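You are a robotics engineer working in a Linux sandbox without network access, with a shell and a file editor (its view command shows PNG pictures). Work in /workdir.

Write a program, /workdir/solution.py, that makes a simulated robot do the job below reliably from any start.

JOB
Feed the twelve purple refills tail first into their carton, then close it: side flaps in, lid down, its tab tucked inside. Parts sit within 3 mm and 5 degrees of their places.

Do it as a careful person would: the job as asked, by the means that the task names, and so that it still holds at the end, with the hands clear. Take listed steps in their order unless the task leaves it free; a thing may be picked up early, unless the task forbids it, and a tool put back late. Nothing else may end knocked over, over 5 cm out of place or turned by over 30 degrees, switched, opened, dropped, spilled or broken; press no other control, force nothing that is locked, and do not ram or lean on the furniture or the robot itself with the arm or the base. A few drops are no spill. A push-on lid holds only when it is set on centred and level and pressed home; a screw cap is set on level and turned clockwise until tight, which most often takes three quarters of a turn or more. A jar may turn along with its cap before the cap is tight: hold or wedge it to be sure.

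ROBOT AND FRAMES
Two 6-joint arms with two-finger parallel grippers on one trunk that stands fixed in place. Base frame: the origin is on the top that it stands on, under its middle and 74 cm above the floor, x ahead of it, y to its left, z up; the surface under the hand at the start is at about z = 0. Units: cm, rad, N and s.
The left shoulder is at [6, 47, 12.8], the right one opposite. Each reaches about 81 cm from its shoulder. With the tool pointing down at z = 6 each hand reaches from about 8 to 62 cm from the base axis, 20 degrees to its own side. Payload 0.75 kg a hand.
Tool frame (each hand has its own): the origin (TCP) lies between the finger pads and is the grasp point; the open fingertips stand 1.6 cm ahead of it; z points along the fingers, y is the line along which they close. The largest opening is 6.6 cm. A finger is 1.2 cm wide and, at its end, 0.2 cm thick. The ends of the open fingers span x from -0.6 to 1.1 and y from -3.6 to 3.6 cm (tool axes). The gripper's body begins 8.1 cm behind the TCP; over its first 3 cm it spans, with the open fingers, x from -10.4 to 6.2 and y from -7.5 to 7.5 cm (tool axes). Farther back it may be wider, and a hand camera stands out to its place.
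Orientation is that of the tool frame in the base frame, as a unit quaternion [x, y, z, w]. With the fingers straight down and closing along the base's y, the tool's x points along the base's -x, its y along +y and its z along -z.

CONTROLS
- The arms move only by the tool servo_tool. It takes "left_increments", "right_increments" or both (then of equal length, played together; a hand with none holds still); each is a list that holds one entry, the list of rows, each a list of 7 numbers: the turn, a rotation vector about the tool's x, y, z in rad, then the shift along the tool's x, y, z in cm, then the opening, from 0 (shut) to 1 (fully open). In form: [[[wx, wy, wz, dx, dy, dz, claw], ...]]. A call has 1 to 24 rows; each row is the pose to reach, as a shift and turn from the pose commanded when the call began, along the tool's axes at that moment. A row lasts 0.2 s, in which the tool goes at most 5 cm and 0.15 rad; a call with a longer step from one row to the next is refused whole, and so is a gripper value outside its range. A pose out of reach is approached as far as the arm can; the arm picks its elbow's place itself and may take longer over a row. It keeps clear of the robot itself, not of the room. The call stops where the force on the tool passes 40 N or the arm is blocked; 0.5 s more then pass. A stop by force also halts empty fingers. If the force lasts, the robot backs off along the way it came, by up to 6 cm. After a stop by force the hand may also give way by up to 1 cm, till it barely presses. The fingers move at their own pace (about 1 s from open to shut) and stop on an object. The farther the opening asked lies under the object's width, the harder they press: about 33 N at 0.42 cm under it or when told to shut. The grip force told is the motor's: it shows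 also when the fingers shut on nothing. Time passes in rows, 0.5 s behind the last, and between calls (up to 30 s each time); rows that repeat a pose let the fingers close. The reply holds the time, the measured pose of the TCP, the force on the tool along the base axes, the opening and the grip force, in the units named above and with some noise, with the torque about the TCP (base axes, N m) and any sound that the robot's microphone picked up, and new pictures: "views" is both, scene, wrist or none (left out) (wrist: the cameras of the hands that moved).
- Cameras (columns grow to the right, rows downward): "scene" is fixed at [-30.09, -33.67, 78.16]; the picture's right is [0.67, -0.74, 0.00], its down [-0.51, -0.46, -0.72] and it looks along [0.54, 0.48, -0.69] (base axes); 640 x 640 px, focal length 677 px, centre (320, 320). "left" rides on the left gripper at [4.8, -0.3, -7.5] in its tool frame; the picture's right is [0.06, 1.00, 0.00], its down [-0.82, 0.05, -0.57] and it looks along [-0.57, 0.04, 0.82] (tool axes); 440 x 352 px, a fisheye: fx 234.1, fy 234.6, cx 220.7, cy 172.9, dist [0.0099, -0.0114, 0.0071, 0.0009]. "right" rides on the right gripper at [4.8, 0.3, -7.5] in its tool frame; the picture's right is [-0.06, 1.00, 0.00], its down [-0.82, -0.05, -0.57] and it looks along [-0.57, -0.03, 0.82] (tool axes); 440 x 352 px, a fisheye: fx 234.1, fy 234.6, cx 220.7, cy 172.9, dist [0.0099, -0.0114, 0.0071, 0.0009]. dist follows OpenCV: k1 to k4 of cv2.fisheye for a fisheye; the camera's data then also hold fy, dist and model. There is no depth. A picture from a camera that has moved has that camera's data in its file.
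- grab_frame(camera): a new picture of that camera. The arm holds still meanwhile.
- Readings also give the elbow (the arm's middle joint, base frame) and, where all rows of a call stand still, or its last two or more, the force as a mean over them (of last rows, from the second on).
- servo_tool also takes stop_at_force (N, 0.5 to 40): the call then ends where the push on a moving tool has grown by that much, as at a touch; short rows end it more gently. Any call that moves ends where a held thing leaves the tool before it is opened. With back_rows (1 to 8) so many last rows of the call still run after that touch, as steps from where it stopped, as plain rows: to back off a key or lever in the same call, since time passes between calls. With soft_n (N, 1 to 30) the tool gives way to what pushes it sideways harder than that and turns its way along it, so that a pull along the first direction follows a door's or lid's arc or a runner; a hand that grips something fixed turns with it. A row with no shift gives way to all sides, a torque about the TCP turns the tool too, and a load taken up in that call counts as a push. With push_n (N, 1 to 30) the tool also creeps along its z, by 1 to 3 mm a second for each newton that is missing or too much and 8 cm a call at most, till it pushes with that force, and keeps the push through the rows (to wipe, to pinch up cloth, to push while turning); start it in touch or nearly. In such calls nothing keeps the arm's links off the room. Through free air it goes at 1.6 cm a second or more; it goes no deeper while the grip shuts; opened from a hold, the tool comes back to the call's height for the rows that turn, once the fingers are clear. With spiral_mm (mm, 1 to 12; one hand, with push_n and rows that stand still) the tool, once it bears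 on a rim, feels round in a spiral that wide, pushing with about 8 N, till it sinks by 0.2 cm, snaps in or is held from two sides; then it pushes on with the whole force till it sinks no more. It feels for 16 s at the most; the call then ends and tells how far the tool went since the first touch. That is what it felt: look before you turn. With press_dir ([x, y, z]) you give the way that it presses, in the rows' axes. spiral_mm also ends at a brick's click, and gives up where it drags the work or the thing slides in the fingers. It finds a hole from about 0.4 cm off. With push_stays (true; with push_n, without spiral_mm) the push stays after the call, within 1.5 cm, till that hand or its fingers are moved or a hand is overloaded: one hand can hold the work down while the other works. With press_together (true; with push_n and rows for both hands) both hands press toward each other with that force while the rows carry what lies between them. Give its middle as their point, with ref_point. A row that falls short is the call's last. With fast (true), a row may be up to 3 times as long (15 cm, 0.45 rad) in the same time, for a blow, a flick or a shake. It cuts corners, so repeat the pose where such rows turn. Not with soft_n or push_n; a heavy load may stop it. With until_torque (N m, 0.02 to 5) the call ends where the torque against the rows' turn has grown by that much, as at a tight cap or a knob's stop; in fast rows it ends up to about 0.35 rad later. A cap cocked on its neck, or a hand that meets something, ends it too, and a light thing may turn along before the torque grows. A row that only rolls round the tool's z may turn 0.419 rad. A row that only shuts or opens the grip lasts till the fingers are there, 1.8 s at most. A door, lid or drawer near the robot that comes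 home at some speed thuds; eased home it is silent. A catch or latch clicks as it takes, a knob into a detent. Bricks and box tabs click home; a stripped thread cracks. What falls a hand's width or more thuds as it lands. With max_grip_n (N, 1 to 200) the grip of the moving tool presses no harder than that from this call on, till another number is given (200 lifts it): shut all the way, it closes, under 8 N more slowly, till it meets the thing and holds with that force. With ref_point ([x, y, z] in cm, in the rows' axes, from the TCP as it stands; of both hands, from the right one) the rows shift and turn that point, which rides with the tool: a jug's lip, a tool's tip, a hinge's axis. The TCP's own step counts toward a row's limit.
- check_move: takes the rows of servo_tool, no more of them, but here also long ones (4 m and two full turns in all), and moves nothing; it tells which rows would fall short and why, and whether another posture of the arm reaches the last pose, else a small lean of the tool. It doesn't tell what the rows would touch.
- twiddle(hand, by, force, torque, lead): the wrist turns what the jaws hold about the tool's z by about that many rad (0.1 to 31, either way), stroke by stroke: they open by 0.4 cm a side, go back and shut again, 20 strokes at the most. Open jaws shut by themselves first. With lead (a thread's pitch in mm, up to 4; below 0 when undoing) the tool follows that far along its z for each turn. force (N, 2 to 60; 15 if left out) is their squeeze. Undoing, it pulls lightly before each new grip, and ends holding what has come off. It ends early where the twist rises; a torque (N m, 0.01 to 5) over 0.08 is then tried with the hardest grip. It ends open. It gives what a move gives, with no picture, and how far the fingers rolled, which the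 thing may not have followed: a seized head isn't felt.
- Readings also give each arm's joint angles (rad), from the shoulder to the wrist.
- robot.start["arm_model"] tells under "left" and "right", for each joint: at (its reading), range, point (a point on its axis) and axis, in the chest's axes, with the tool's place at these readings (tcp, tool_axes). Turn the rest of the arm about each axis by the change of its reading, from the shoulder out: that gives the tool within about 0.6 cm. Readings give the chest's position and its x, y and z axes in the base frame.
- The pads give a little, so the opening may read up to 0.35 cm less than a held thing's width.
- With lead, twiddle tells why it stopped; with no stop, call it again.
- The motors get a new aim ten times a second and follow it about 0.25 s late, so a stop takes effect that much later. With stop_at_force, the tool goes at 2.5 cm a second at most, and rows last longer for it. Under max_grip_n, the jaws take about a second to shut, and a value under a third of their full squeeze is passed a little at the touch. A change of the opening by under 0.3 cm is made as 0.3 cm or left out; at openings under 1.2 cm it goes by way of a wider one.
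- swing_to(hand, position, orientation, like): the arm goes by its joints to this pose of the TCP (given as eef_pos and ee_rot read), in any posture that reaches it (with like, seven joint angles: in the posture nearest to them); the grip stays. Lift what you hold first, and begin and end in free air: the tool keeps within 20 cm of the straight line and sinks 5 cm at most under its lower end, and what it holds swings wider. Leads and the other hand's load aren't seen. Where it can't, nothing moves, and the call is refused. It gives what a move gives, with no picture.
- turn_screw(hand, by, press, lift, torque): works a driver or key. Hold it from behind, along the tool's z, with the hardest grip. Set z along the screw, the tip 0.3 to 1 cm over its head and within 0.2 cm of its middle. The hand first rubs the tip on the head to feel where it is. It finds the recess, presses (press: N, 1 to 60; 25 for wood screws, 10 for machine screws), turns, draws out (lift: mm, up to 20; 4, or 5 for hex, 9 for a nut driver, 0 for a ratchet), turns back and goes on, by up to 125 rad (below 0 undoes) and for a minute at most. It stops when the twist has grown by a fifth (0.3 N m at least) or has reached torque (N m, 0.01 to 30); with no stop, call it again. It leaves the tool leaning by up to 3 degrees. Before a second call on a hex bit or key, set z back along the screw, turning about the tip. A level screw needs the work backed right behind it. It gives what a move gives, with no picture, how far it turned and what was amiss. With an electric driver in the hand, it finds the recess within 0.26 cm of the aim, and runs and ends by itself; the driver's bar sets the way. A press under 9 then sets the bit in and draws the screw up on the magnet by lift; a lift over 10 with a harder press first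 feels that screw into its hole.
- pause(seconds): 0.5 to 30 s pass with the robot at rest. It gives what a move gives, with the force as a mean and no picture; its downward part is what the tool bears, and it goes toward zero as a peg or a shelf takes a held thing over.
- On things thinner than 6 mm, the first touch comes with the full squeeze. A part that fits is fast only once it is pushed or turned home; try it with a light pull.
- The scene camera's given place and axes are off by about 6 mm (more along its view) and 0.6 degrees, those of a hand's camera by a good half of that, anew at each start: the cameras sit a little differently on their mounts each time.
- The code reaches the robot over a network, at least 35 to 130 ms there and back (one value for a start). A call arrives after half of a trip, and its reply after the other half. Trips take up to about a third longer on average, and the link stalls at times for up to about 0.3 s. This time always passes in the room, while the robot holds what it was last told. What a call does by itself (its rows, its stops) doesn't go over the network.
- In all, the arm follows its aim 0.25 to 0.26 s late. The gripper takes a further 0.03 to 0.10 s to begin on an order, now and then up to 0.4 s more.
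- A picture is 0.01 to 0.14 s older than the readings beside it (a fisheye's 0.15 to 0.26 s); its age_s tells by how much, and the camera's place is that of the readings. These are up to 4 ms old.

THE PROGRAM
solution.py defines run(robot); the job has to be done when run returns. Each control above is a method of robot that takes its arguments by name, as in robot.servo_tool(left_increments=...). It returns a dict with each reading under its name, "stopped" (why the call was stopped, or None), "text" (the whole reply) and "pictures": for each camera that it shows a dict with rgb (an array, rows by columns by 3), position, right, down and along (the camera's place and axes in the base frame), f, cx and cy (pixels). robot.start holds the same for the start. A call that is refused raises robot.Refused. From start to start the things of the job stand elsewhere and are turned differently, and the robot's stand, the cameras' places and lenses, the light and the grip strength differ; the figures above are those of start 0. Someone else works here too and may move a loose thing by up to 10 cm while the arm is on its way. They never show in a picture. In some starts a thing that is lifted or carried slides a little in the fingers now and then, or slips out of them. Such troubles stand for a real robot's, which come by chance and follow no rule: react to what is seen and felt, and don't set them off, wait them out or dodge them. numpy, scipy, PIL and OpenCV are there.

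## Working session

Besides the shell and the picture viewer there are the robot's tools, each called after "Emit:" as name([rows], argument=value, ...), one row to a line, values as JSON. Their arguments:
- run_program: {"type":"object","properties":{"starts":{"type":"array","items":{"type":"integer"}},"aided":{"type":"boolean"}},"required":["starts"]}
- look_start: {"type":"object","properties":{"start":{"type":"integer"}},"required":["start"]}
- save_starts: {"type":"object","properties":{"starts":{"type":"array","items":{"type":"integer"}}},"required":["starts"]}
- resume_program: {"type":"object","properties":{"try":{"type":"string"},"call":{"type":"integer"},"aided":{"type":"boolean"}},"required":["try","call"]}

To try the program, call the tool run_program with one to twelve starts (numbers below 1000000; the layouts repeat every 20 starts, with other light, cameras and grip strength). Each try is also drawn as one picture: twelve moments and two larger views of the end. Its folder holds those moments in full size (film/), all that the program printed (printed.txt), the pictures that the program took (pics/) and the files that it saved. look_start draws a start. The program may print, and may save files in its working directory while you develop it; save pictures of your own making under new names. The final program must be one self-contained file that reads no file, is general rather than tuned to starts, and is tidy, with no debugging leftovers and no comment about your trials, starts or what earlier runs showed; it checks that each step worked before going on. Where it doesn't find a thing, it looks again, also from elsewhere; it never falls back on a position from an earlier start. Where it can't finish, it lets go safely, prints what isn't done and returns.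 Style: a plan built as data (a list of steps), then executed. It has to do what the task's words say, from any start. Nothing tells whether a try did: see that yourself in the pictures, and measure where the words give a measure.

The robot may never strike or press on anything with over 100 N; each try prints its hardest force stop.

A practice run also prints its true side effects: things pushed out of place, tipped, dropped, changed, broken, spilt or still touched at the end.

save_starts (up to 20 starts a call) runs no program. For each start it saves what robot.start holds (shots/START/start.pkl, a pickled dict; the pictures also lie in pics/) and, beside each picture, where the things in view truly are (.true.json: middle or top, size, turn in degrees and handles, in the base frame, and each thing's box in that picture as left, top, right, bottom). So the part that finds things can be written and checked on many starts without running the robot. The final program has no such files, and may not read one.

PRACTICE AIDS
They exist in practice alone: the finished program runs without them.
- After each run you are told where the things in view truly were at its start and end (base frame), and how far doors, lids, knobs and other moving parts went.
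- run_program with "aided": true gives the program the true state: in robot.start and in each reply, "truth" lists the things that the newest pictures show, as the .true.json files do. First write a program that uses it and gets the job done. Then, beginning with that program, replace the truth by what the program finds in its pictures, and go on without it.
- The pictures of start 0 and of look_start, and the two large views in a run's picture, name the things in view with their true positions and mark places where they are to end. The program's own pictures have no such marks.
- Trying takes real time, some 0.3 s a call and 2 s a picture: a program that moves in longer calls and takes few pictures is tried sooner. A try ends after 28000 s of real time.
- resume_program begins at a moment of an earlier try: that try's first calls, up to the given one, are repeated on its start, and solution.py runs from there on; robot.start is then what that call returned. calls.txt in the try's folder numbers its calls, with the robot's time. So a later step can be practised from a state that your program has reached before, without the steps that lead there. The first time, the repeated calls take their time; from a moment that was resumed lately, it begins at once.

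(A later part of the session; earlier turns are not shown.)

```bash
cd /workdir; cat src/d_job.py
```

```text
# ---------------------------------------------------------------- getting ready

STEEP, FLAT = 40, 68       # degrees by which the fingers lean from straight down


def steep(arm, x, y, z):
    """A pose with y counted toward the arm's own side."""
    return np.array([x, y * arm.side, z], float), arm.tilted(STEEP)


def park(arm):
    arm.move(steep(arm, 0, 25, 29), opening=OPENING)


def find_work(cell, attempt):
    if cell.survey() is None:
        for arm in cell.arms.values():
            arm.move((np.array([30 - 6 * attempt, arm.side * (26 + 6 * attempt), 36]), arm.pose()[1]))
        raise Trouble("the board is not in view")


def take_posture(cell, attempt):
    """Brings each hand over its own racks, in the posture in which it works."""
    for arm in cell.arms.values():
        p, R = arm.pose()
        arm.move((np.array([8, arm.side * max(22, abs(p[1])), 33]), R))
    for arm in cell.arms.values():
        view = steep(arm, 0, 20 - 3 * attempt, 30 + attempt)
        arm.swing(view)
        arm.calibrate()
        arm.locate()
        arm.settle(view, 0.3)
        arm.look()
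    for arm in cell.arms.values():
        park(arm)


def learn_offsets(cell, attempt, hand):
    """Looks at the board from where the hand will let a refill go, and from where it will hold one up."""
    arm = cell.arms[hand]
    arm.move(steep(arm, 0, 10, 29), steep(arm, -1, -1, 27))
    arm.look()
    arm.move(steep(arm, -1, -1, 38.5))
    arm.look()
    park(arm)


# ---------------------------------------------------------------- the refills

GRASP = 18.0               # the height at which a refill is taken from its rack
CARRY = 22.8               # the height at which a refill's tail travels
LEAN = 2.1                 # degrees by which a refill is set down leaning toward the hinge


class Load:
    """A refill that hangs by its head in an arm's fingers: its tail and its axis in the tool frame."""

    def __init__(self, arm, slot):
        self.arm, self.slot = arm, slot
        p, R = arm.pose()
        self.tail = R.T @ (np.array([*slot, SLOT_FOOT]) - p) * [1, 0, 1]
        self.up = unit(R[2] * [1, 0, 1])

    def where(self):
        p, R = self.arm.pose()
        return p + R @ self.tail, R @ self.up

    def pose(self, tail, lean=0.0):
        R = turn([0, np.radians(lean), 0]) @ axes([0, 0, 1], [0, 1, 0]) @ axes(self.up, self.arm.tilted(STEEP)[1]).T
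        return np.asarray(tail, float) - R @ self.tail, R

    def bring(self, goal, within, tries, speed, lean=0.0):
        for _ in range(tries):
            tail, up = self.where()
            if (abs(tail - goal) < within).all() and abs(up[:2] - [np.radians(lean), 0]).max() < 0.011:
                break
            self.arm.move(self.pose(goal, lean), speed=speed)

    def inspect(self, view):
        """Checks in a scene picture that the refill is there and hangs as it was taken."""
        tail, up = self.where()
        angle = swing_of(view, tail + LENGTH * up, up)
        if angle is None and self.arm.width() < 0.08:
            raise Dropped("the fingers hold no refill")
        if angle is not None and abs(angle) > np.radians(3.5):
            swung = turn(self.arm.pose()[1][0] * [0, angle, 0])
            self.tail, self.up = swung @ self.tail, swung @ self.up
            raise Trouble("the refill has swung in the fingers")


def pick(arm):
    """Draws the outermost refill on the arm's side out of its rack."""
    slot = next((slot for slot in arm.cell.slots if slot[1] * arm.side > 0), None)
    if slot is None:
        raise Trouble("no refill is left in the racks on this side")
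    x, y = slot[0], abs(slot[1])
    over, head = steep(arm, x, y + 0.6, 22.3), steep(arm, x, y + 0.6, GRASP)
    arm.move(steep(arm, x, y, 26), over, opening=2.6)
    arm.cell.survey()
    arm.look()
    arm.settle(over, 0.3, 1)
    arm.move(head, speed=1.2)
    arm.settle(head, 0.15, 2)
    arm.look()
    arm.grip(0, 5)
    arm.load = Load(arm, slot)
    arm.cell.slots.remove(slot)
    p, R = arm.pose()
    arm.move((p + [0, 0, 6], R), speed=1.2)


def enter(load, x, y):
    """Carries the refill over the flap, and dips its tail into the mouth at x and y."""
    arm = load.arm
    here = load.where()[0]
    arm.move(load.pose([*here[:2], CARRY]))
    arm.move(load.pose([x, np.clip(here[1], -7, 7), CARRY]), load.pose([x, y, CARRY]))
    arm.move(load.pose([x, y, RIM + 1.4]), speed=1)
    view = arm.cell.survey()
    arm.look()
    load.inspect(view)
    load.bring([x, y, RIM + 0.8], [0.15, 0.2, 0.6], 6, 1)
    arm.move(load.pose([x, y, RIM - 1.8]), speed=0.5)
    if load.where()[0][2] > RIM - 1.1:
        arm.move(load.pose(load.where()[0] - [0, 0, 0.8]), speed=0.5)
    if load.where()[0][2] > RIM - 1.0:
        raise Trouble("the refill's tail has caught at the mouth")


def lower(load, x, y, height):
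    """Slides the refill down in front of the others, and sets its tail over x and y."""
    arm = load.arm
    mouth, low, out = load.where()[0][0], max(x - 0.4, -2.1), np.sign(y)
    middle = mouth + (low - mouth) * (0.5 if low < mouth else 0.3)
    arm.move(load.pose([mouth, 0.9 * out, 17]), load.pose([middle, 1.05 * out, 14], 0.5),
             load.pose([low, 1.1 * out, 8], 1.3), load.pose([low, 1.1 * out, height + 0.9], LEAN), speed=0.8)
    arm.locate()
    load.bring([max(x - 0.25, -2.1), 1.1 * out, height], [0.25, 0.2, 0.3], 3, 0.4, LEAN)
    if load.where()[0][2] > height + 1:
        raise Trouble("the refill does not slide down")
    arm.creep(load.tail, [x, y])


def let_go(arm, tight):
    """Opens a little and draws off. A refill that a tight place holds up is taken again and pushed down."""
    arm.load = None
    arm.grip(0.8)
    p, R = arm.pose()
    if tight:
        arm.grip(0)
        arm.move((p - [0, 0, 0.9], R), speed=0.5)
        arm.grip(0.8)
    arm.move((p + [0, 0, 2.5], R), speed=1)
    arm.move(steep(arm, 0.3, 0, 26), opening=5.3)
    arm.locate()
    arm.move(steep(arm, 0, 12, 27))


def feed(cell, attempt, hand, mouth, place, height):
    """One refill from its rack to its place, which is in the row across from the hand."""
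    arm = cell.arms[hand]
    for other in cell.arms.values():
        if other is not arm and abs(other.pose()[0][1]) < 22:
            park(other)
    try:
        if arm.load is None:
            pick(arm)
        enter(arm.load, max(mouth - 0.3 * attempt, -1.8), -0.6 * arm.side)
    except Dropped:
        cell.slots.insert(0, arm.load.slot)
        arm.load = None
        raise
    with suppress(Dropped):        # from here on, it can only fall into the carton
        lower(arm.load, place, -1.22 * arm.side, height)
    let_go(arm, tight=place < -1.9)


# ---------------------------------------------------------------- the closure

PINCH = 4.45               # the opening that stands the tab upright under the lid


def fingertip(arm, R, x, y, height, opening):
    """The pose that has the front finger's lowest corner at x and y, and that high over the rim."""
    across = R[:, 1] * np.sign(R[0, 1])
    return np.array([x, y * arm.side, RIM + height]) + across * opening / 2 - R @ TIP, R


def flat(arm, x, y, height, opening=0.0, twist=10):
    """Fingers that come from the side, twisted so that the back one is the higher."""
    return fingertip(arm, arm.tilted(FLAT) @ turn([0, 0, np.radians(twist) * arm.side]), x, y, height, opening)


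def astride(arm, x, height, opening, roll):
    """Fingers astride the lid, rolled so that the back one reaches down to the carton's wall."""
    return fingertip(arm, arm.tilted(STEEP, -roll), x, 0, height, opening)


def stand_by(arm):
    arm.move((np.array([0, 14 * arm.side, 27]), arm.tilted(FLAT)), opening=OPENING)


def view_from_above(arm):
    arm.move(steep(arm, 0, -1, 27), opening=OPENING)
    return arm.look()


def fold_flap(cell, attempt, hand, x, opening, twist):
    """Sweeps the flap on the hand's side inward with the front finger, which stays on it."""
    arm = cell.arms[hand]
    stand_by(arm)
    cell.survey()
    arm.look()
    arm.move(flat(arm, -3, 6, 2, OPENING, twist))
    arm.locate()
    outside, bent, down = (flat(arm, x, y, height, opening, twist) for y, height in ((5, 1.3), (2.3, 1.3), (1.4, 0.55)))
    arm.move(outside, opening=opening)
    arm.locate()
    arm.settle(outside)
    arm.move(bent, speed=0.5)
    arm.move(down, speed=0.5)
    arm.locate()
    arm.settle(down)
    if np.linalg.norm(arm.pose()[0] - down[0]) > 0.7:
        raise Trouble("the finger has not got onto the flap")


def meet_lid(arm):
    """Comes from behind the half-shut lid and leans on it."""
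    arm.move(flat(arm, 1.9, 4, 3.4), opening=0)
    arm.move(flat(arm, 1.7, 1.2, 3.3))
    arm.settle(flat(arm, 1.7, 1.2, 3.3))
    arm.glide(flat(arm, 0.1, 1.2, 2.3), pressing=True)


def lid_under(arm):
    """The angle, in degrees, of a lid that leans against the arm's fingertips."""
    p, R = arm.pose()
    x, _, z = p + R @ TIP
    return np.degrees(np.arctan2(z - RIM - 0.33, 2.65 - x))


def press_lid(arm, depth):
    """Presses until the lid lies flat, and takes the hand away."""
    for extra in (0, 0.5, 1):
        arm.glide(flat(arm, -1.2, 1.2, depth - extra), pressing=True)
        if lid_under(arm) < 1.8:
            break
    arm.glide(flat(arm, -1.2, 1.2, 3), pressing=True)
    stand_by(arm)


def lower_lid(cell, attempt):
    """The left hand's back finger draws the lid over the flaps; the right hand then presses it flat."""
    left, right = cell.arms.values()
    for x, opening, twist in ((-0.6, 4.0, 20), (-0.7, 3.0, 24), (-0.9, 2.1, 24)):
        left.glide(flat(left, x, 1.4, 0.55, opening, twist), opening)
    right.move(flat(right, -0.9, 2.8, 0.9), speed=0.5)
    right.move(flat(right, -0.9, 5, 1.5), speed=1)
    meet_lid(right)
    left.move(flat(left, -0.9, 3, 0.8, 2.8, 24), opening=2.8, speed=0.5)
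    left.move(flat(left, -1.2, 5.5, 1.2, 2.8, 24), speed=1)
    right.glide(flat(right, -0.7, 1.2, 1.4), pressing=True)
    press_lid(right, 0.1)
    left.move(steep(left, 0, 7, 27))
    camera = view_from_above(left)
    if lid_angle(camera) > 62 or flap_shows(camera, 1) or flap_shows(camera, -1):
        raise Trouble("the lid does not lie over both flaps")


def hold_lid(arm, height):
    """Holds the lid ajar under the fingertips."""
    arm.move(flat(arm, -3, 6, 3.4, OPENING), opening=OPENING)
    arm.locate()
    meet_lid(arm)
    arm.glide(flat(arm, -0.8, 1.2, height), pressing=True)
    arm.locate()
    arm.settle(flat(arm, -0.8, 1.2, height))


def pinch_tab(arm, holder, overlap):
    """Squeezes gently from the tab's edge to the back wall, while the holder lets the crease rise.

    The front finger reaches down past a straight tab's edge by overlap, so that its pad takes it.
    """
    above = astride(arm, -3.65, 3.8, OPENING, 15)
    arm.move((above[0] + [0, 4 * arm.side, 0.6], above[1]))
    arm.locate()
    arm.move(above)
    arm.locate()
    arm.settle(above)
    lid = np.radians(lid_under(holder))
    height = np.clip(LID * np.sin(lid) + TAB * np.sin(lid - 0.21) - overlap, 0.5, 1.3)
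    beside = astride(arm, -3.55, height, OPENING, 15)
    arm.move(beside, speed=0.8)
    arm.locate()
    arm.settle(beside)
    arm.glide(astride(arm, -2.85, height - 0.15, 5.4, 15), 5.4, pressing=True, max_grip_n=5)
    arm.glide(astride(arm, -2.3, 0.6, PINCH, 13), PINCH, pressing=True)
    for _ in range(4):
        if arm.width() > PINCH + 0.3 and lid_under(holder) < 28:
            p, R = holder.pose()
            holder.move((p + [0, 0, 0.3], R), speed=0.3)
            arm.grip(PINCH, 6)
    if arm.width() > PINCH + 0.3:
        raise Trouble("the tab does not fold")
    arm.glide(astride(arm, -2.1, 0.35, PINCH, 11), PINCH, max_grip_n=1.5)


def sink_tab(arm, pincher):
    """Lowers the lid until the pinched tab has entered behind the front wall; the pinch then lets go."""
    if lid_under(arm) > 31:
        raise Trouble("the lid stands too high to be pressed")
    arm.glide(flat(arm, -1.0, 1.2, 0.3))
    if lid_under(arm) > 14:
        pincher.grip(PINCH + 0.32)
        arm.glide(flat(arm, -1.0, 1.2, 0), pressing=True)
    if lid_under(arm) > 16:
        raise Trouble("the lid does not go down")
    pincher.glide(astride(pincher, -2.5, 1.5, 5.4, 12), 5.4, pressing=True)
    pincher.move(steep(pincher, 0, 4, 26), opening=OPENING, max_grip_n=200)


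def tuck_tab(cell, attempt):
    """The right hand holds the lid ajar, the left pinches the tab under, and the right presses both home."""
    left, right = cell.arms.values()
    height, overlap = (1.4, 0.5) if attempt % 4 == 0 else (1.5, 0.9)     # a tab that was bent before hangs lower
    tucked = attempt > 0 and lid_angle(view_from_above(left)) < 8
    left.move(steep(left, 0, 12, 28), opening=OPENING)
    cell.survey()
    hold_lid(right, height)
    if not tucked:
        pinch_tab(left, right, overlap)
        sink_tab(right, left)
    press_lid(right, -0.3)
    cell.call("pause", seconds=2)
    if lid_angle(view_from_above(left)) > 8:
        raise Trouble("the lid springs open, so its tab is not inside")


def clear_hands(cell, attempt):
    for arm in cell.arms.values():
        park(arm)


# ---------------------------------------------------------------- the plan

Step = namedtuple("Step", "words action arguments tries")

# The carton fills from the hinge forward, the two rows taking turns to go first.
# Each refill: the hand, the x at which it enters, the x of its tail, and the height it is let go at.
REFILLS = [(("left", "right", "right", "left")[n % 4], min(-0.2, 0.22 - 0.17 * n),
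            min(1.0, 1.15 - 0.59 * (n // 2) - 0.2 * (n % 2)), 5.6 if n < 4 else 5.1) for n in range(12)]

PLAN = [
    Step("find the board", find_work, (), 4),
    Step("bring the hands over the racks", take_posture, (), 3),
    Step("sight the carton with the left hand", learn_offsets, ("left",), 3),
    Step("sight the carton with the right hand", learn_offsets, ("right",), 3),
    *(Step(f"feed refill {n + 1}", feed, refill, 5) for n, refill in enumerate(REFILLS)),
    Step("fold in the right flap", fold_flap, ("right", -0.9, 0.0, 10), 3),
    Step("fold in the left flap", fold_flap, ("left", -0.6, OPENING, 16), 3),
    Step("bring the lid down", lower_lid, (), 1),
    Step("tuck in the tab", tuck_tab, (), 8),
    Step("clear the hands", clear_hands, (), 2),
]


def withdraw(arm):
    """Lifts the hand straight up, clear of the work; an empty hand first loosens its fingers."""
    p, R = arm.pose()
    if arm.load is None:
        arm.grip(min(OPENING, arm.width() + 1), max_grip_n=200)
        lifted = p + [0, 0, max(0.0, 27 - p[2])]
        arm.move((lifted, R), (lifted + [0, 5 * arm.side * (abs(p[1]) < 10), 0], R), speed=1)
    else:
        arm.move((p + [0, 0, max(0.0, CARRY - arm.load.where()[0][2])], R), speed=1)


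def put_back(arm):
    """Stands the refill in hand in its rack again."""
    load = arm.load
    here, (x, y) = load.where()[0], load.slot
    arm.move(*(load.pose([*spot, CARRY]) for spot in ((-1, here[1]), (-1, 7 * arm.side), (x, y))))
    arm.move(load.pose([x, y, 7]), speed=1.2)
    arm.creep(load.tail, [x, y])
    arm.move(load.pose([x, y, SLOT_FOOT + 0.5]), speed=0.5)
    arm.load = None
    withdraw(arm)


def carry_out(cell, step):
    """Tries a step until it has worked; False where it never does."""
    for attempt in range(step.tries):
        try:
            step.action(cell, attempt, *step.arguments)
            return True
        except (Trouble, cell.robot.Refused) as trouble:
            print(f"{step.words}: {trouble}")
        for arm in reversed(cell.arms.values()):
            if arm.name in step.arguments or not step.arguments:
                with suppress(Trouble, cell.robot.Refused):
                    withdraw(arm)
    return False


def run(robot):
    cell = Cell(robot)
    for number, step in enumerate(PLAN):
        if not carry_out(cell, step):
            for arm in cell.arms.values():
                with suppress(Trouble, robot.Refused):
                    withdraw(arm)
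                    if arm.load is not None:
                        put_back(arm)
            print("Not done:", "; ".join(left.words for left in PLAN[number:]))
            return
    print("Done: twelve refills are in the carton, and it is closed.")
```

Emit:
resume_program(try="057_start1384", call=460, aided=true)

```text
start 1384: the program ran to its end; ended at 719 s after 109 calls; force stops 0; side effects: none; picture: runs/064_start1384/film.png
truly, at the start (base frame, cm): purple ink refill middle [14.8, 14.0, 10.3], turned -180.0 degrees; purple ink refill middle [22.8, 14.0, 10.3], turned -180.0 degrees; purple ink refill middle [14.8, 18.5, 10.3], turned -180.0 degrees; purple ink refill middle [22.8, 18.5, 10.3], turned -180.0 degrees; purple ink refill middle [14.8, 23.0, 10.3], turned -180.0 degrees; purple ink refill middle [22.8, 23.0, 10.3], turned -180.0 degrees; purple ink refill middle [14.8, -13.0, 10.3], turned -180.0 degrees; purple ink refill middle [22.8, -13.0, 10.3], turned -180.0 degrees; purple ink refill middle [14.8, -17.5, 10.3], turned -180.0 degrees; purple ink refill middle [22.8, -17.5, 10.3], turned -180.0 degrees; purple ink refill middle [14.8, -22.0, 10.3], turned -180.0 degrees; purple ink refill middle [22.8, -22.0, 10.3], turned -180.0 degrees; purple ink carton tuck tab middle [23.4, 0.5, 24.1], turned to 12.0 degrees (shut 100.0, open 0.0); purple ink carton lid middle [22.0, 0.5, 21.7], turned to 122.0 degrees (shut 0.0, open 150.0); purple ink carton right flap middle [19.0, -2.7, 21.0], turned to 118.0 degrees (shut 0.0, open 140.0); purple ink carton left flap middle [18.9, 3.6, 21.1], turned to 112.0 degrees (shut 0.0, open 140.0)
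truly, at the end (base frame, cm): purple ink refill middle [18.0, -0.8, 10.5], turned 180.0 degrees; purple ink refill middle [17.5, -0.8, 10.5], turned 180.0 degrees; purple ink refill middle [19.1, -0.8, 10.5], turned -1.0 degrees; purple ink refill middle [18.6, -0.8, 10.5], turned 179.0 degrees; purple ink refill middle [20.2, -0.8, 10.5], turned -2.0 degrees; purple ink refill middle [19.6, -0.7, 10.5], turned -1.0 degrees; purple ink refill middle [17.8, 1.6, 10.5], turned 179.0 degrees; purple ink refill middle [17.3, 1.7, 10.5], turned 179.0 degrees; purple ink refill middle [18.9, 1.7, 10.5], turned -1.0 degrees; purple ink refill middle [18.3, 1.6, 10.5], turned -180.0 degrees; purple ink refill middle [19.9, 1.7, 10.5], turned 0.0 degrees; purple ink refill middle [19.4, 1.7, 10.5], turned -1.0 degrees; purple ink carton right flap middle [18.9, -2.7, 21.0], turned to 118.2 degrees (shut 0.0, open 140.0); purple ink carton tuck tab middle [23.1, 0.5, 24.3], turned to 12.0 degrees (shut 100.0, open 0.0); purple ink carton lid middle [21.9, 0.5, 21.8], turned to 117.7 degrees (shut 0.0, open 150.0); purple ink carton left flap middle [18.9, 3.5, 21.1], turned to 112.1 degrees (shut 0.0, open 140.0)
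truly, parts that move: purple ink carton tuck tab turns from 100 (shut) to 0 (open) degrees: 12 at the start, 12 to 12 on the way, 12 at the end; purple ink carton lid turns from 0 (shut) to 150 (open) degrees: 122 at the start, 117.7 to 122 on the way, 117.7 at the end; purple ink carton right flap turns from 0 (shut) to 140 (open) degrees: 118 at the start, 118 to 118.2 on the way, 118.2 at the end; purple ink carton left flap turns from 0 (shut) to 140 (open) degrees: 112 at the start, 112 to 112.1 on the way, 112.1 at the end
Done: twelve refills are in the carton, and it is closed.
lef 112.1 lid 117.7 rig 118.2 tuc 12 [2. 0.]
```

```bash
cd /workdir; cat src/b_board.py; cat src/y_ob.py src/y_fill.py src/z_dbg.py src/e40.py; cat fs.py
```

```text
# ---------------------------------------------------------------- the work board

RIM, HALF_X, HALF_Y = 20.1, 2.27, 2.63     # the carton's mouth
FLOOR = 1.5                                # the carton's floor
FLAP, LID, TAB = 1.85, 4.1, 1.3            # lengths from the creases
LENGTH, WIDTH, SLOT_FOOT = 18.0, 2.7, 1.3  # a refill, and where its tail stands in a rack
SLOTS = [(x, side * y) for y in (22.5, 18.0, 13.5) for x in (-4.0, 4.0) for side in (1, -1)]

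# The mat, the carton's holder and the four racks, as pairs of opposite corners.
BLOCKS = np.array([((-8.37, -26.86, 0.829), (8.37, 26.86, 0.83)),
                   ((-3.83, -4.22, 0.83), (3.83, 4.22, 6.97))]
                  + [((x - 1.62, y - 7.21, 0.83), (x + 1.62, y + 7.21, 6.02))
                     for x in (-4, 4) for y in (-18, 18)])
CARTON = [((-2.5, -2.85, 6), (2.5, 2.85, 20.2)), ((-2.1, -3.7, 20), (2.3, 3.7, 22)),
          ((2, -2.8, 20), (3.4, 2.8, 22.5)), ((3, -2.8, 21.5), (5.3, 2.8, 25))]
EDGE_NOISE = 1.5                           # px, allowing for errors that neighbours share
EDGE_BIAS = 0.48                           # px by which wood bleeds into the mat


def block_edges(step):
    """Points along all edges of the blocks, their directions and their blocks' numbers."""
    rows = []
    for i, (low, high) in enumerate(BLOCKS):
        for a in range(3):
            u, v = (a + 1) % 3, (a + 2) % 3
            n = max(1, int((high[a] - low[a]) / step))
            for pu in (low[u], high[u]):
                for pv in (low[v], high[v]):
                    part = np.zeros((n, 7))
                    part[:, a] = low[a] + (high[a] - low[a]) * (np.arange(n) + 0.5) / n
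                    part[:, u], part[:, v], part[:, 3 + a], part[:, 6] = pu, pv, 1, i
                    rows.append(part)
    rows = np.concatenate(rows)
    return rows[:, :3], rows[:, 3:6], rows[:, 6].astype(int)


EDGES = block_edges(0.6)


def first_hit(origin, rays, boxes):
    """The number of the box that each ray meets first (-1: none), and the distance."""
    d = np.where(abs(rays) < 1e-9, 1e-9, rays)[:, None, :]
    a, b = (boxes[None, :, 0] - origin) / d, (boxes[None, :, 1] - origin) / d
    near, far = np.minimum(a, b).max(-1), np.maximum(a, b).min(-1)
    t = np.where((near < far) & (near > 0), near, 1e3)
    return np.where(t.min(1) < 1e3, t.argmin(1), -1), t.min(1)


def solids(slots):
    """The blocks and all that stands on them and may hide them."""
    refills = [((x - 0.3, y - 1.45, 6), (x + 0.3, y + 1.45, 19.4)) for x, y in slots]
    return np.concatenate([BLOCKS, np.array(CARTON + refills, float)])


def outline(camera, slots, free):
    """Edge points at which wood borders on the mat in this view, with normals toward the wood."""
    points, tangents, block = EDGES
    low, high = BLOCKS[block, 0], BLOCKS[block, 1]
    facing = ((points <= low + 1e-6) & (camera.p < low)) | ((points >= high - 1e-6) & (camera.p > high))
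    uv, n, scale = camera.normals(points, tangents)
    keep = np.where(block == 0, points[:, 2] >= high[:, 2] - 1e-6, facing.sum(1) == 1)
    keep &= ((points - camera.p) @ camera.R[:, 2] > 1) & (scale > 0.6)
    keep &= ((uv > 4) & (uv < np.array(free.shape[::-1]) - 5)).all(1) & (sample(free, uv) > 0.5)
    points, uv, n, block, facing = points[keep], uv[keep], n[keep], block[keep], facing[keep]
    ahead, behind = (first_hit(camera.p, camera.rays(uv + s * n), solids(slots))[0] for s in (2.5, -2.5))
    keep = (ahead == 0) != (behind == 0)
    keep &= np.where(ahead == 0, behind, ahead) == np.where(block == 0, -1, block)
    n = n * np.where(ahead == 0, -1, 1)[:, None]
    inward = camera.rays(uv + 2 * n)
    beside = camera.p + inward * first_hit(camera.p, inward, BLOCKS)[1][:, None]
    keep &= (block == 0) | ((abs(beside - points) * facing).sum(1) < 0.01)
    return points[keep], uv[keep], n[keep]


def contrast(image, free, uv, normals, gap):
    """Mean rise of the image across many candidate outlines at once."""
    def pick(source, q):
        return source[np.clip(q[..., 1] + 0.5, 0, source.shape[0] - 1).astype(int),
                      np.clip(q[..., 0] + 0.5, 0, source.shape[1] - 1).astype(int)]
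    rise = pick(image, uv + gap * normals) - pick(image, uv - gap * normals)
    limit = 0.5 * np.ptp(np.percentile(image, [10, 90]))
    return (np.clip(rise, -limit, limit) * pick(free, uv)).mean(-1)


def aim(camera, slots, free, span):
    """Turns the camera, by up to span degrees about each axis, onto the board's outline."""
    points, uv, n = (a[::2] for a in outline(camera, slots, np.ones_like(free)))
    if len(points) < 20:
        return camera
    steps = np.radians(np.arange(-span, span + 0.01, 1.0))
    grid = np.array([(a, b, c) for a in steps for b in steps for c in steps[::2]])
    flow = np.stack([(camera.nudged(np.r_[0, 0, 0, camera.R @ e * 0.02]).project(points) - uv) / 0.02
                     for e in np.eye(3)], -1)
    score = contrast(blurred(warmth(camera.rgb), 1.5), free, uv + np.einsum("nij,gj->gni", flow, grid), n, 3)
    return camera.nudged(np.r_[0, 0, 0, camera.R @ grid[score.argmax()]])


def fit_board(camera, slots, free, prior, stiffness):
    """The camera laid onto the outline, the share of it that matches, and how firmly it holds."""
    image = warmth(camera.rgb)
    for reach in (8, 5, 3, 2, 2, 2):
        points, uv, n = outline(camera, slots, free)
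        if len(points) < 40:
            return camera, 0.0, None
        offset, rise = steepest_rise(image, uv, n, reach)
        good = rise > max(2.0, 0.25 * np.percentile(rise, 75))
        strain = np.r_[camera.p - prior.p, turn_of(camera.R @ prior.R.T)]
        slopes = camera.slopes(points[good], n[good])
        step, rest = robust_step(slopes, offset[good] - EDGE_BIAS, max(0.5, reach / 4), stiffness, strain)
        camera = camera.nudged(step)
    slopes = slopes[abs(rest) < 0.7]
    return camera, len(slopes) / len(points), slopes.T @ slopes


def find_board(camera, slots, known=None):
    """The scene camera placed in the board's frame, or None. Known is where it was placed last."""
    free = np.ones(camera.rgb.shape[:2], np.float32)
    image = blurred(warmth(camera.rgb), 2.5)
    middle = np.array([24.0, 0, 0])
    shifts = np.array([(x, y, 0) for x in np.arange(-16, 16.1) for y in np.arange(-20, 20.1)])
    guesses = []
    for yaw in np.radians(np.arange(-30, 31, 3)):
        R = turn([0, 0, yaw])
        view = camera.at(R.T @ (camera.p - middle), R.T @ camera.R)
        points, _, n = (a[::2] for a in outline(view, slots, free))
        if len(points) > 20:
            score = contrast(image, free, view.project(points + (shifts @ R)[:, None]), n, 4)
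            guesses.append((score.max(), view.at(view.p - shifts[score.argmax()] @ R, view.R)))
    views = [view for _, view in sorted(guesses, key=lambda guess: -guess[0])[:3]]
    if known is not None:
        views.append(camera.at(known.p, known.R))
    fits = [fit_board(view, slots, free, view, np.diag([0.1] * 3 + [30.0] * 3)) for view in views]
    view, match, _ = max(fits, key=lambda fit: fit[1], default=(None, 0, None))
    return view if match > 0.45 else None


def board_frame(camera, view):
    """The board's origin and axes in the base frame, from one camera placed in both frames."""
    R = camera.R @ view.R.T
    origin = camera.p - R @ view.p
    ray = unit(origin - camera.p)
    return origin - ray * origin[2] / ray[2], turn([0, 0, turn_of(R)[2]])


def colours(camera, points):
    """The picture's colours at a grid of points."""
    uv = camera.project(points).astype(np.float32)
    return cv2.remap(blurred(camera.rgb, 0.6), uv[..., 0], uv[..., 1], cv2.INTER_LINEAR)


def swing_of(view, head, up):
    """The turn about x by which a refill hangs out of line, from its stripes; None where none shows."""
    angles = np.radians(np.arange(-15, 15.01, 0.25))
    down, across = np.meshgrid(np.arange(5, 17, 0.15), np.arange(-2.2, 2.21, 0.1), indexing="ij")
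    stripes = []
    for angle in angles:
        u = turn([angle, 0, 0]) @ up
        face = np.log(colours(view, head - down[..., None] * u + across[..., None] * np.cross(u, [1, 0, 0])) + 8)
        stripes.append(abs(np.median(np.diff(face, axis=1), axis=0)).sum() / 3)
    return angles[np.argmax(stripes)] if max(stripes) > 1.4 else None


def at_rim(x, y):
    return np.stack(np.broadcast_arrays(x, y, RIM), -1)


def patch(camera, xs, ys):
    """The colour of a rectangle at the height of the rim, relative to that of the mat."""
    here, mat = (np.median(colours(camera, at_rim(np.linspace(*x, 8)[:, None], np.linspace(*y, 8))), axis=(0, 1))
                 for x, y in ((xs, ys), ((-0.5, 0.5), (4.8, 5.5))))
    return (here + 1) / (mat + 1)


def lid_angle(camera):
    """How far the lid stands open, in degrees. Seen from above, a raised lid widens from its hinge."""
    if patch(camera, (-1, 1.5), (-2, 1)).mean() < 1.7:
        return 90.0
    x = np.arange(-1.5, 2.1, 0.06)
    start, slope = (a.reshape(-1, 1) for a in np.meshgrid(np.arange(1.3, 3.2, 0.02), np.arange(-0.1, 0.6, 0.005)))
    y = start + slope * (HALF_X - x)
    width = widening = 0
    for side in (1, -1):
        inner, outer = (np.sqrt(colours(camera, at_rim(x, side * (y + gap)))) for gap in (-0.06, 0.06))
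        best = np.linalg.norm((outer - inner).mean(1), axis=-1).argmax()
        width, widening = width + start[best, 0], widening + slope[best, 0]
    return np.degrees(np.arctan2(widening * (camera.p[2] - RIM), width + widening * (HALF_X - camera.p[0])))


def flap_shows(camera, side):
    """Whether, seen from above, plain card lies beside the mouth where the bluish mat should show."""
    red, _, blue = patch(camera, (0.6, 1.4), (3.25 * side, 3.5 * side))
    return red > 1.14 * blue

# ---- closure study hooks
D.trace=False
def packline():
    T=[(*(np.array(t['centre'])-D.O),t['tilt']) for t in D.truth if t['name']=='purple ink refill']
    S=sorted([r for r in T if abs(r[1])<4],key=lambda r:r[0])
    return ''.join('U' if r[3]==90 else 'f' if r[3]>90 else '\\' if r[3]==89 else 'b' for r in S)
def ob(arm,tag,cams=None):
    T={}
    for c in cams or (arm.name,):
        arm.cell.picture(c)
        for t in D.truth: T[t['name'],tuple(t['centre'])]=t
    D.truth=list(T.values()); dump(tag)
    log('ob',D.n,tag,tips(arm),'|',parts(),packline(),'f',np.array(arm.cell.state[arm.name+'_wrist_force']).round(0))
def edge(arm,x,y,h,opening=0.0,roll=0,tilt=70): return fingertip(arm,arm.tilted(tilt,roll),x,y,h,opening)
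HAND=[((-5.5,-10,15),(5.5,-2.7,21)),((-7.5,-30,14),(7.5,-7.5,27))]
def withdraw(arm): pass
def resumed(): return pickle.loads(zlib.decompress(base64.b85decode(D.S)))['number'] if D.S else 0
_ob=ob
def ob(arm,tag,cams=None):
    o=arm.cell.arms['right' if arm.side>0 else 'left']; _ob(arm,tag+' o%s'%o.pose()[0],cams)
def rows():
    T=[(*(np.array(t['centre'])-D.O),t['tilt']) for t in D.truth if t['name']=='purple ink refill']
    S=sorted([r for r in T if abs(r[1])<4],key=lambda r:(r[1]>0,-r[0]))
    ch=lambda t:'U' if t==90 else 'f' if t>90 else str(90-t)
    return ''.join(ch(r[3]) for r in S if r[1]<=0)+' '+''.join(ch(r[3]) for r in S if r[1]>0)
def peek(cell,tag,cam='left',wait=1.0):
    if wait: cell.call('pause',seconds=wait)
    cell.picture(cam); dump(tag); return rows()

# ---- fill study hooks
import json
_let_go=let_go
def dump(tag):
    if D.truth: log('truth',json.dumps(dict(tag=tag,n=D.n,O=D.O.tolist(),truth=D.truth)))
def let_go(arm,*a,**k):
    arm.cell.picture(arm.name); p,R=arm.pose(); tail,up=arm.load.where() if arm.load else (p*0,p*0)
    log('release',D.step,arm.name[0],tail,np.degrees(up[:2])); dump('held '+D.step)
    _let_go(arm,*a,**k); dump(D.step)
def close_up(cell,attempt):
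    arm=cell.arms['left']
    for y,z in ((-1,27),(0.5,24.5)):
        arm.move(steep(arm,-0.5,y,z+1.5),opening=5.3); arm.move(steep(arm,-0.5,y,z),speed=1); cell.call('pause',seconds=1)
        keep(arm,arm.look(),'fill'); dump('end')
    arm.move(steep(arm,0,0,27),steep(arm,0,12,27))
def fill_only():
    PLAN[16:]=[Step('look',close_up,(),1)]
def fill_and_close():
    PLAN.insert(16,Step('look',close_up,(),1))

# ---- development hooks
import pickle,sys,zlib,base64
np.set_printoptions(precision=2,suppress=True,linewidth=170)
class D: n=0; truth=None; O=None; cell=None; step=''; S=None; first=0; last=99; keep=False; trace=True
def log(name,*a): print(*a,file=open(name+'.txt','a'))
_call=Cell.call
def call(self,control,**a):
    r=_call(self,control,**a); D.n+=1; D.cell=self
    if D.O is None and self.robot.start.get('truth'):
        for t in self.robot.start['truth']:
            if t['name'].endswith('lid'): D.O=np.array([18.8,t['pivot'][1],0])
    if r.get('truth') and control=='grab_frame': D.truth=r['truth']
    if r.get('stopped') and not ('tuck' in D.step and 'held thing' in r['stopped']): print(f'[{D.n}] STOP',D.step,r['stopped'][:70])
    extra=[l for l in r.get('text','').split('\n') if not l.startswith(('clock','left_','right_','chest','left joints','right joints'))]
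    if extra and control!='grab_frame': log('extra',D.n,D.step,extra)
    return r
Cell.call=call
def keep(arm,cam,tag):
    pickle.dump(dict(rgb=cam.rgb,p=cam.p,R=cam.R,f=cam.f,c=cam.c,k=cam.k,arm=arm.name,pose=arm.pose(),mount=(arm.mount.p,arm.mount.R),truth=D.truth,O=D.O,slots=list(arm.cell.slots)),open(f'{D.n:04d}_{arm.name[0]}_{tag}.pkl','wb'))
_locate=Arm.locate
def locate(self):
    p0,R0=self.pose(); cam=_locate(self); p,R=self.pose()
    log('locate',f'[{D.n}] {self.name[0]} {D.step}','LOST' if cam is None else '',p,'jump',p-p0,np.degrees(turn_of(R@R0.T)).round(1))
    return cam
Arm.locate=locate
_above=view_from_above
def view_from_above(arm):
    cam=_above(arm); keep(arm,cam,'top'); log('close',D.n,'TOP %.1f'%lid_angle(cam),flap_shows(cam,1),flap_shows(cam,-1),parts()); return cam
def tips(a):
    p,R=a.pose(); c=R[:,1]*np.sign(R[0,1]); w=a.width()
    return 'F%s B%s w%.2f %.0fN'%((p+R@TIP-c*w/2)[[0,2]]-[0,RIM],(p+R@TIP+c*w/2)[[0,2]]-[0,RIM],w,a.cell.state[a.name+'_gripper_force']) if w>.3 else 'T%s'%((p+R@TIP)-[0,0,RIM])
def parts():
    if not D.truth: return ''
    d={t['name'][18:]:t for t in D.truth if 'now' in t}
    return ' '.join('%s %g'%(k[:3],v['now']) for k,v in sorted(d.items()))+(' %s'%(np.array(d['lid']['pivot'])-D.O).round(1)[:2] if 'lid' in d else '')
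def inside():
    if not D.truth: return ''
    T=[(*(t['centre']-D.O),t['tilt']) for t in D.truth if 'refill' in t['name'] and 'carton' not in t['name'] and abs(t['centre'][1]-D.O[1])<4 and 'board' not in t['name']]
    return ' '.join('(%.1f %.1f|%g%s)'%(t[0],t[1],t[3],' HIGH%.1f'%t[2] if t[2]>10.7 else '') for t in sorted(T,key=lambda t:(t[1]>0,-t[0])))
_glide=Arm.glide
def glide(self,*a,**k):
    ok=_glide(self,*a,**k)
    if D.trace and D.O is not None: self.cell.picture('scene')
    log('close',D.n,self.name[0],sys._getframe(1).f_code.co_name,tips(self),parts()); return ok
Arm.glide=glide
_grip=Arm.grip
def grip(self,*a,**k):
    ok=_grip(self,*a,**k)
    if 'tuck' in D.step and sys._getframe(1).f_code.co_name=='sink_tab':
        if D.trace and D.O is not None: self.cell.picture('scene')
        log('close',D.n,self.name[0],'loosen',tips(self),parts())
    return ok
Arm.grip=grip
_settle=Arm.settle
def settle(self,*a,**k):
    _settle(self,*a,**k)
    if 'tuck' in D.step and sys._getframe(1).f_code.co_name in('hold_lid','pinch_tab') and self.pose()[0][2]<23.5:
        if D.trace and D.O is not None: self.cell.picture('scene')
        log('close',D.n,self.name[0],'settled',tips(self),parts(),'est %.1f'%lid_under(self.cell.arms['right']))
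Arm.settle=settle
_swing_of=swing_of
def swing_of(*a):
    r=_swing_of(*a); log('log',D.n,'swing',r if r is None else round(np.degrees(r),1)); return r
def held(load,tag):
    if not D.truth: return
    tail,up=load.where(); mid=tail+9*up
    T=[(np.array(t['centre'])-D.O,t['tilt']) for t in D.truth if t['name']=='purple ink refill']
    c,tilt=min(T,key=lambda t:np.linalg.norm(t[0]-mid))
    log('held',D.n,D.step,load.arm.name[0],tag,c-mid,tilt,'w %.2f %.0fN'%(load.arm.width(),load.arm.cell.state[load.arm.name+'_gripper_force']))
_inspect=Load.inspect
def inspect(self,view):
    held(self,'mouth'); return _inspect(self,view)
Load.inspect=inspect
_creep=Arm.creep
def creep(self,*a):
    if self.load: held(self.load,'low')
    return _creep(self,*a)
Arm.creep=creep
def state_of(cell,number):
    cam=lambda c:{k:v for k,v in c.__dict__.items() if k!='rgb'}
    d=dict(cell=dict({k:v for k,v in cell.__dict__.items() if k not in('robot','state','arms')},view=cam(cell.view)),O=D.O,n=D.n,number=number,arms={h:dict({k:v for k,v in a.__dict__.items() if k not in('cell','mount','offsets','given','brightest')},
        mount=cam(a.mount),offsets=(a.offsets.seen,a.offsets.firmness,a.offsets.pull)) for h,a in cell.arms.items()})
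    print('STATE',D.n,repr(base64.b85encode(zlib.compress(pickle.dumps(d)))),file=open(f'state_{number}_{D.n}.txt','w'))
def restore(robot,S):
    S=pickle.loads(zlib.decompress(base64.b85decode(S)))
    def cam(d): m=Camera.__new__(Camera); m.__dict__.update(d); m.rgb=np.zeros((352,440,3),np.uint8); return m
    cell=Cell.__new__(Cell); cell.robot=robot; cell.state=dict(robot.start); cell.__dict__.update(S['cell']); cell.view=cam(cell.view); cell.arms={}
    if 'left_eef_pos' not in robot.start: cell.state.update(robot.pause(seconds=.5))
    D.n=S['n']; D.O=S['O']; D.first=S['number']
    for h,s in S['arms'].items():
        a=Arm.__new__(Arm); a.cell=cell; s=dict(s); a.mount=cam(s.pop('mount')); a.offsets=o=Offsets(); o.seen,o.firmness,o.pull=s.pop('offsets'); a.__dict__.update(s); cell.arms[h]=a
        firm=block_diag(*o.firmness); inv=np.linalg.inv(np.eye(len(firm))+firm@o.kernel(o.seen,o.seen)); o.weights,o.gain=inv@np.concatenate(o.pull),inv@firm
    return cell
_carry=carry_out
def carry_out(cell,step):
    number=PLAN.index(step)+D.first; D.step=step.words
    if number in (4,16,19): state_of(cell,number)
    ok=_carry(cell,step)
    if 4<=number: log('log',D.n,step.words,inside())
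    return ok
_run=run
def run(robot):
    global Cell
    if D.S:
        cell=restore(robot,D.S); Cell=lambda robot:cell; del PLAN[:D.first]
    _run(robot); print(parts())
_enter=enter
def enter(load,x,y):
    _move=Arm.move; zs=[]
    def move(self,*a,**k): _move(self,*a,**k); zs.append(round(load.where()[0][2],1))
    Arm.move=move
    try: _enter(load,x,y)
    finally: Arm.move=_move; log('carry',D.step,load.arm.name[0],*zs)
exec(open('/workdir/src/e35.py').read()) if False else None
GRASP=19.2; TWIST=0.0; SIDE=1.22; STAG=0.09
DEPTH=20.55-GRASP
def _pose(self, tail, lean=0.0):
    R = turn([0,0,-np.radians(TWIST)]) @ turn([0, np.radians(lean), 0]) @ axes([0, 0, 1], [0, 1, 0]) @ axes(self.up, self.arm.tilted(STEEP)[1]).T
    return np.asarray(tail, float) - R @ self.tail, R
Load.pose=_pose
def creep(self, load, goal, lean, within):
    used=[0,2,5]
    for i in range(16):
        tail,up = load.where()
        gap = np.r_[goal - tail[:2], 15*(np.radians(lean)-up[0])]
        log('creep',D.step,i,gap)
        if (abs(gap) < within).all():
            break
        J = self.jacobian(self.joints())[:, used]
        motion = self.cell.axes.T @ (J[:3] + np.cross(J[3:].T, self.reading()[1] @ load.tail).T)
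        change = np.linalg.solve(np.vstack([motion[:2], 15*(self.cell.axes.T @ J[3:])[1]]), gap)
        change = np.where(abs(change) > [0.0007,0.001,0.002], np.clip(change, -np.array([.003,.003,.008]), [.003,.003,.008]), 0)
        if not change.any(): break
        slack = self.slack.copy()
        slack[used] = np.where(change, DEAD_BAND[used] * np.sign(change), slack[used])
        step = J @ (change + 0.3 * (slack - self.slack)[used])
        self.play([(self.aim[0] + step[:3], turn(step[3:]) @ self.aim[1], slack)] * 2)
def lower(load, x, y, corner):
    arm = load.arm; height=corner-LENGTH+DEPTH; lean=1.6 if x>1.1 else 0.1
    mouth, low, out = load.where()[0][0], max(x - 0.45, -1.8), np.sign(y)
    middle = mouth + (low - mouth) * (0.5 if low < mouth else 0.3)
    arm.move(load.pose([mouth, 0.9 * out, 17]), load.pose([middle, 1.0 * out, 14]),
             load.pose([low, 1.05 * out, 8]), load.pose([low, 1.05 * out, height + 0.9], lean), speed=0.8)
    arm.locate()
    load.bring([low, 1.1 * out, height], [0.25, 0.2, 0.15], 3, 0.4, lean)
    arm.locate()
    creep(arm,load, [max(x - 0.25, -1.8), SIDE*out], lean, [.15,.1,.08])
    creep(arm,load, [x, SIDE*out], lean, [.05,.08,.08])
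def _lg(arm, tight):
    arm.load = None
    arm.grip(0.8)
    p, R = arm.pose()
    arm.move((p + [0, 0, 2.5], R), speed=1)
    arm.move(steep(arm, 0, 0, 26), opening=5.3)
    arm.locate()
    arm.move(steep(arm, 0, 12, 27))
_let_go=_lg
_lg2=let_go
def let_go(arm,tight):
    _lg2(arm,False)
    if any(t['name']=='purple ink refill' and t['tilt']>93 and abs(t['centre'][1]-D.O[1])<4 for t in D.truth): raise KeyboardInterrupt
_run2=run
def run(robot):
    try: _run2(robot)
    except KeyboardInterrupt: print('toppled forward at',D.step)
X=lambda n:[1.3,.85,.3,-.33,-.97,-1.6][n//2]+STAG*(1-2*(n%2))
PLAN[4:16]=[Step(f"feed refill {n + 1}", feed, (("left","right")[n%2], max(-1.8,min(-0.2,X(n)-0.7)), X(n), [21,20.2,19.8,19.8,19.8,20.3][n//2]), 1) for n in range(12)]
def put_back(arm): pass
fill_only()
import sys,json,numpy as np
def pack(j):
    O=np.array(j['O']); T=j['truth']; c=None; top=None
    for t in T:
        if t['name'].endswith('refill carton'): c=np.array(t['centre'])-O
        if t['name'].endswith('lid'): top=np.array(t['pivot'])-O-[2.1,0,0]
    R=[(*(np.array(t['centre'])-O),t['tilt'],(t['yaw']+360)%360-180) for t in T if t['name']=='purple ink refill' and abs(t['centre'][1]-O[1])<4]
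    return c,top,sorted(R,key=lambda r:(r[1]>0,-r[0]))
def fmt(j):
    c,top,R=pack(j); f=lambda r:'%.1f,%.1f|%s%+d%s'%(r[0],abs(r[1]),'' if r[3]==90 else '%d'%r[3],r[4],'^%.1f'%(r[2]-10.5) if r[2]>10.7 else '')
    return ('c%.1f,%.1f'%tuple(c[:2]) if c is not None else '')+(' t%.1f,%.1f'%tuple(top[:2]) if top is not None else '')+' L '+' '.join(f(r) for r in R if r[1]<0)+' R '+' '.join(f(r) for r in R if r[1]>=0)
if __name__=='__main__':
    mode=sys.argv[1]
    for d in sys.argv[2:]:
        J=[json.loads(l) for l in open(d+'/truth.txt')]; print(d[5:])
        if mode=='end': print(' ',fmt([j for j in J if j['tag']=='end'][-1]))
        else:
            rel={' '.join(l.split()[:3]):l.split(' ',3)[3].strip() for l in (open(d+'/release.txt') if __import__('os').path.exists(d+'/release.txt') else [])}
            for j in J:
                if j['tag'].startswith('held'):
                    if mode=='held': print('   held',rel.get(j['tag'][5:]),[('%.1f,%.1f,%.1f|%d%+d'%r) for r in pack(j)[2] if r[2]>11])
                else: print(' ',j['tag'].replace('feed refill ',''),fmt(j))
```

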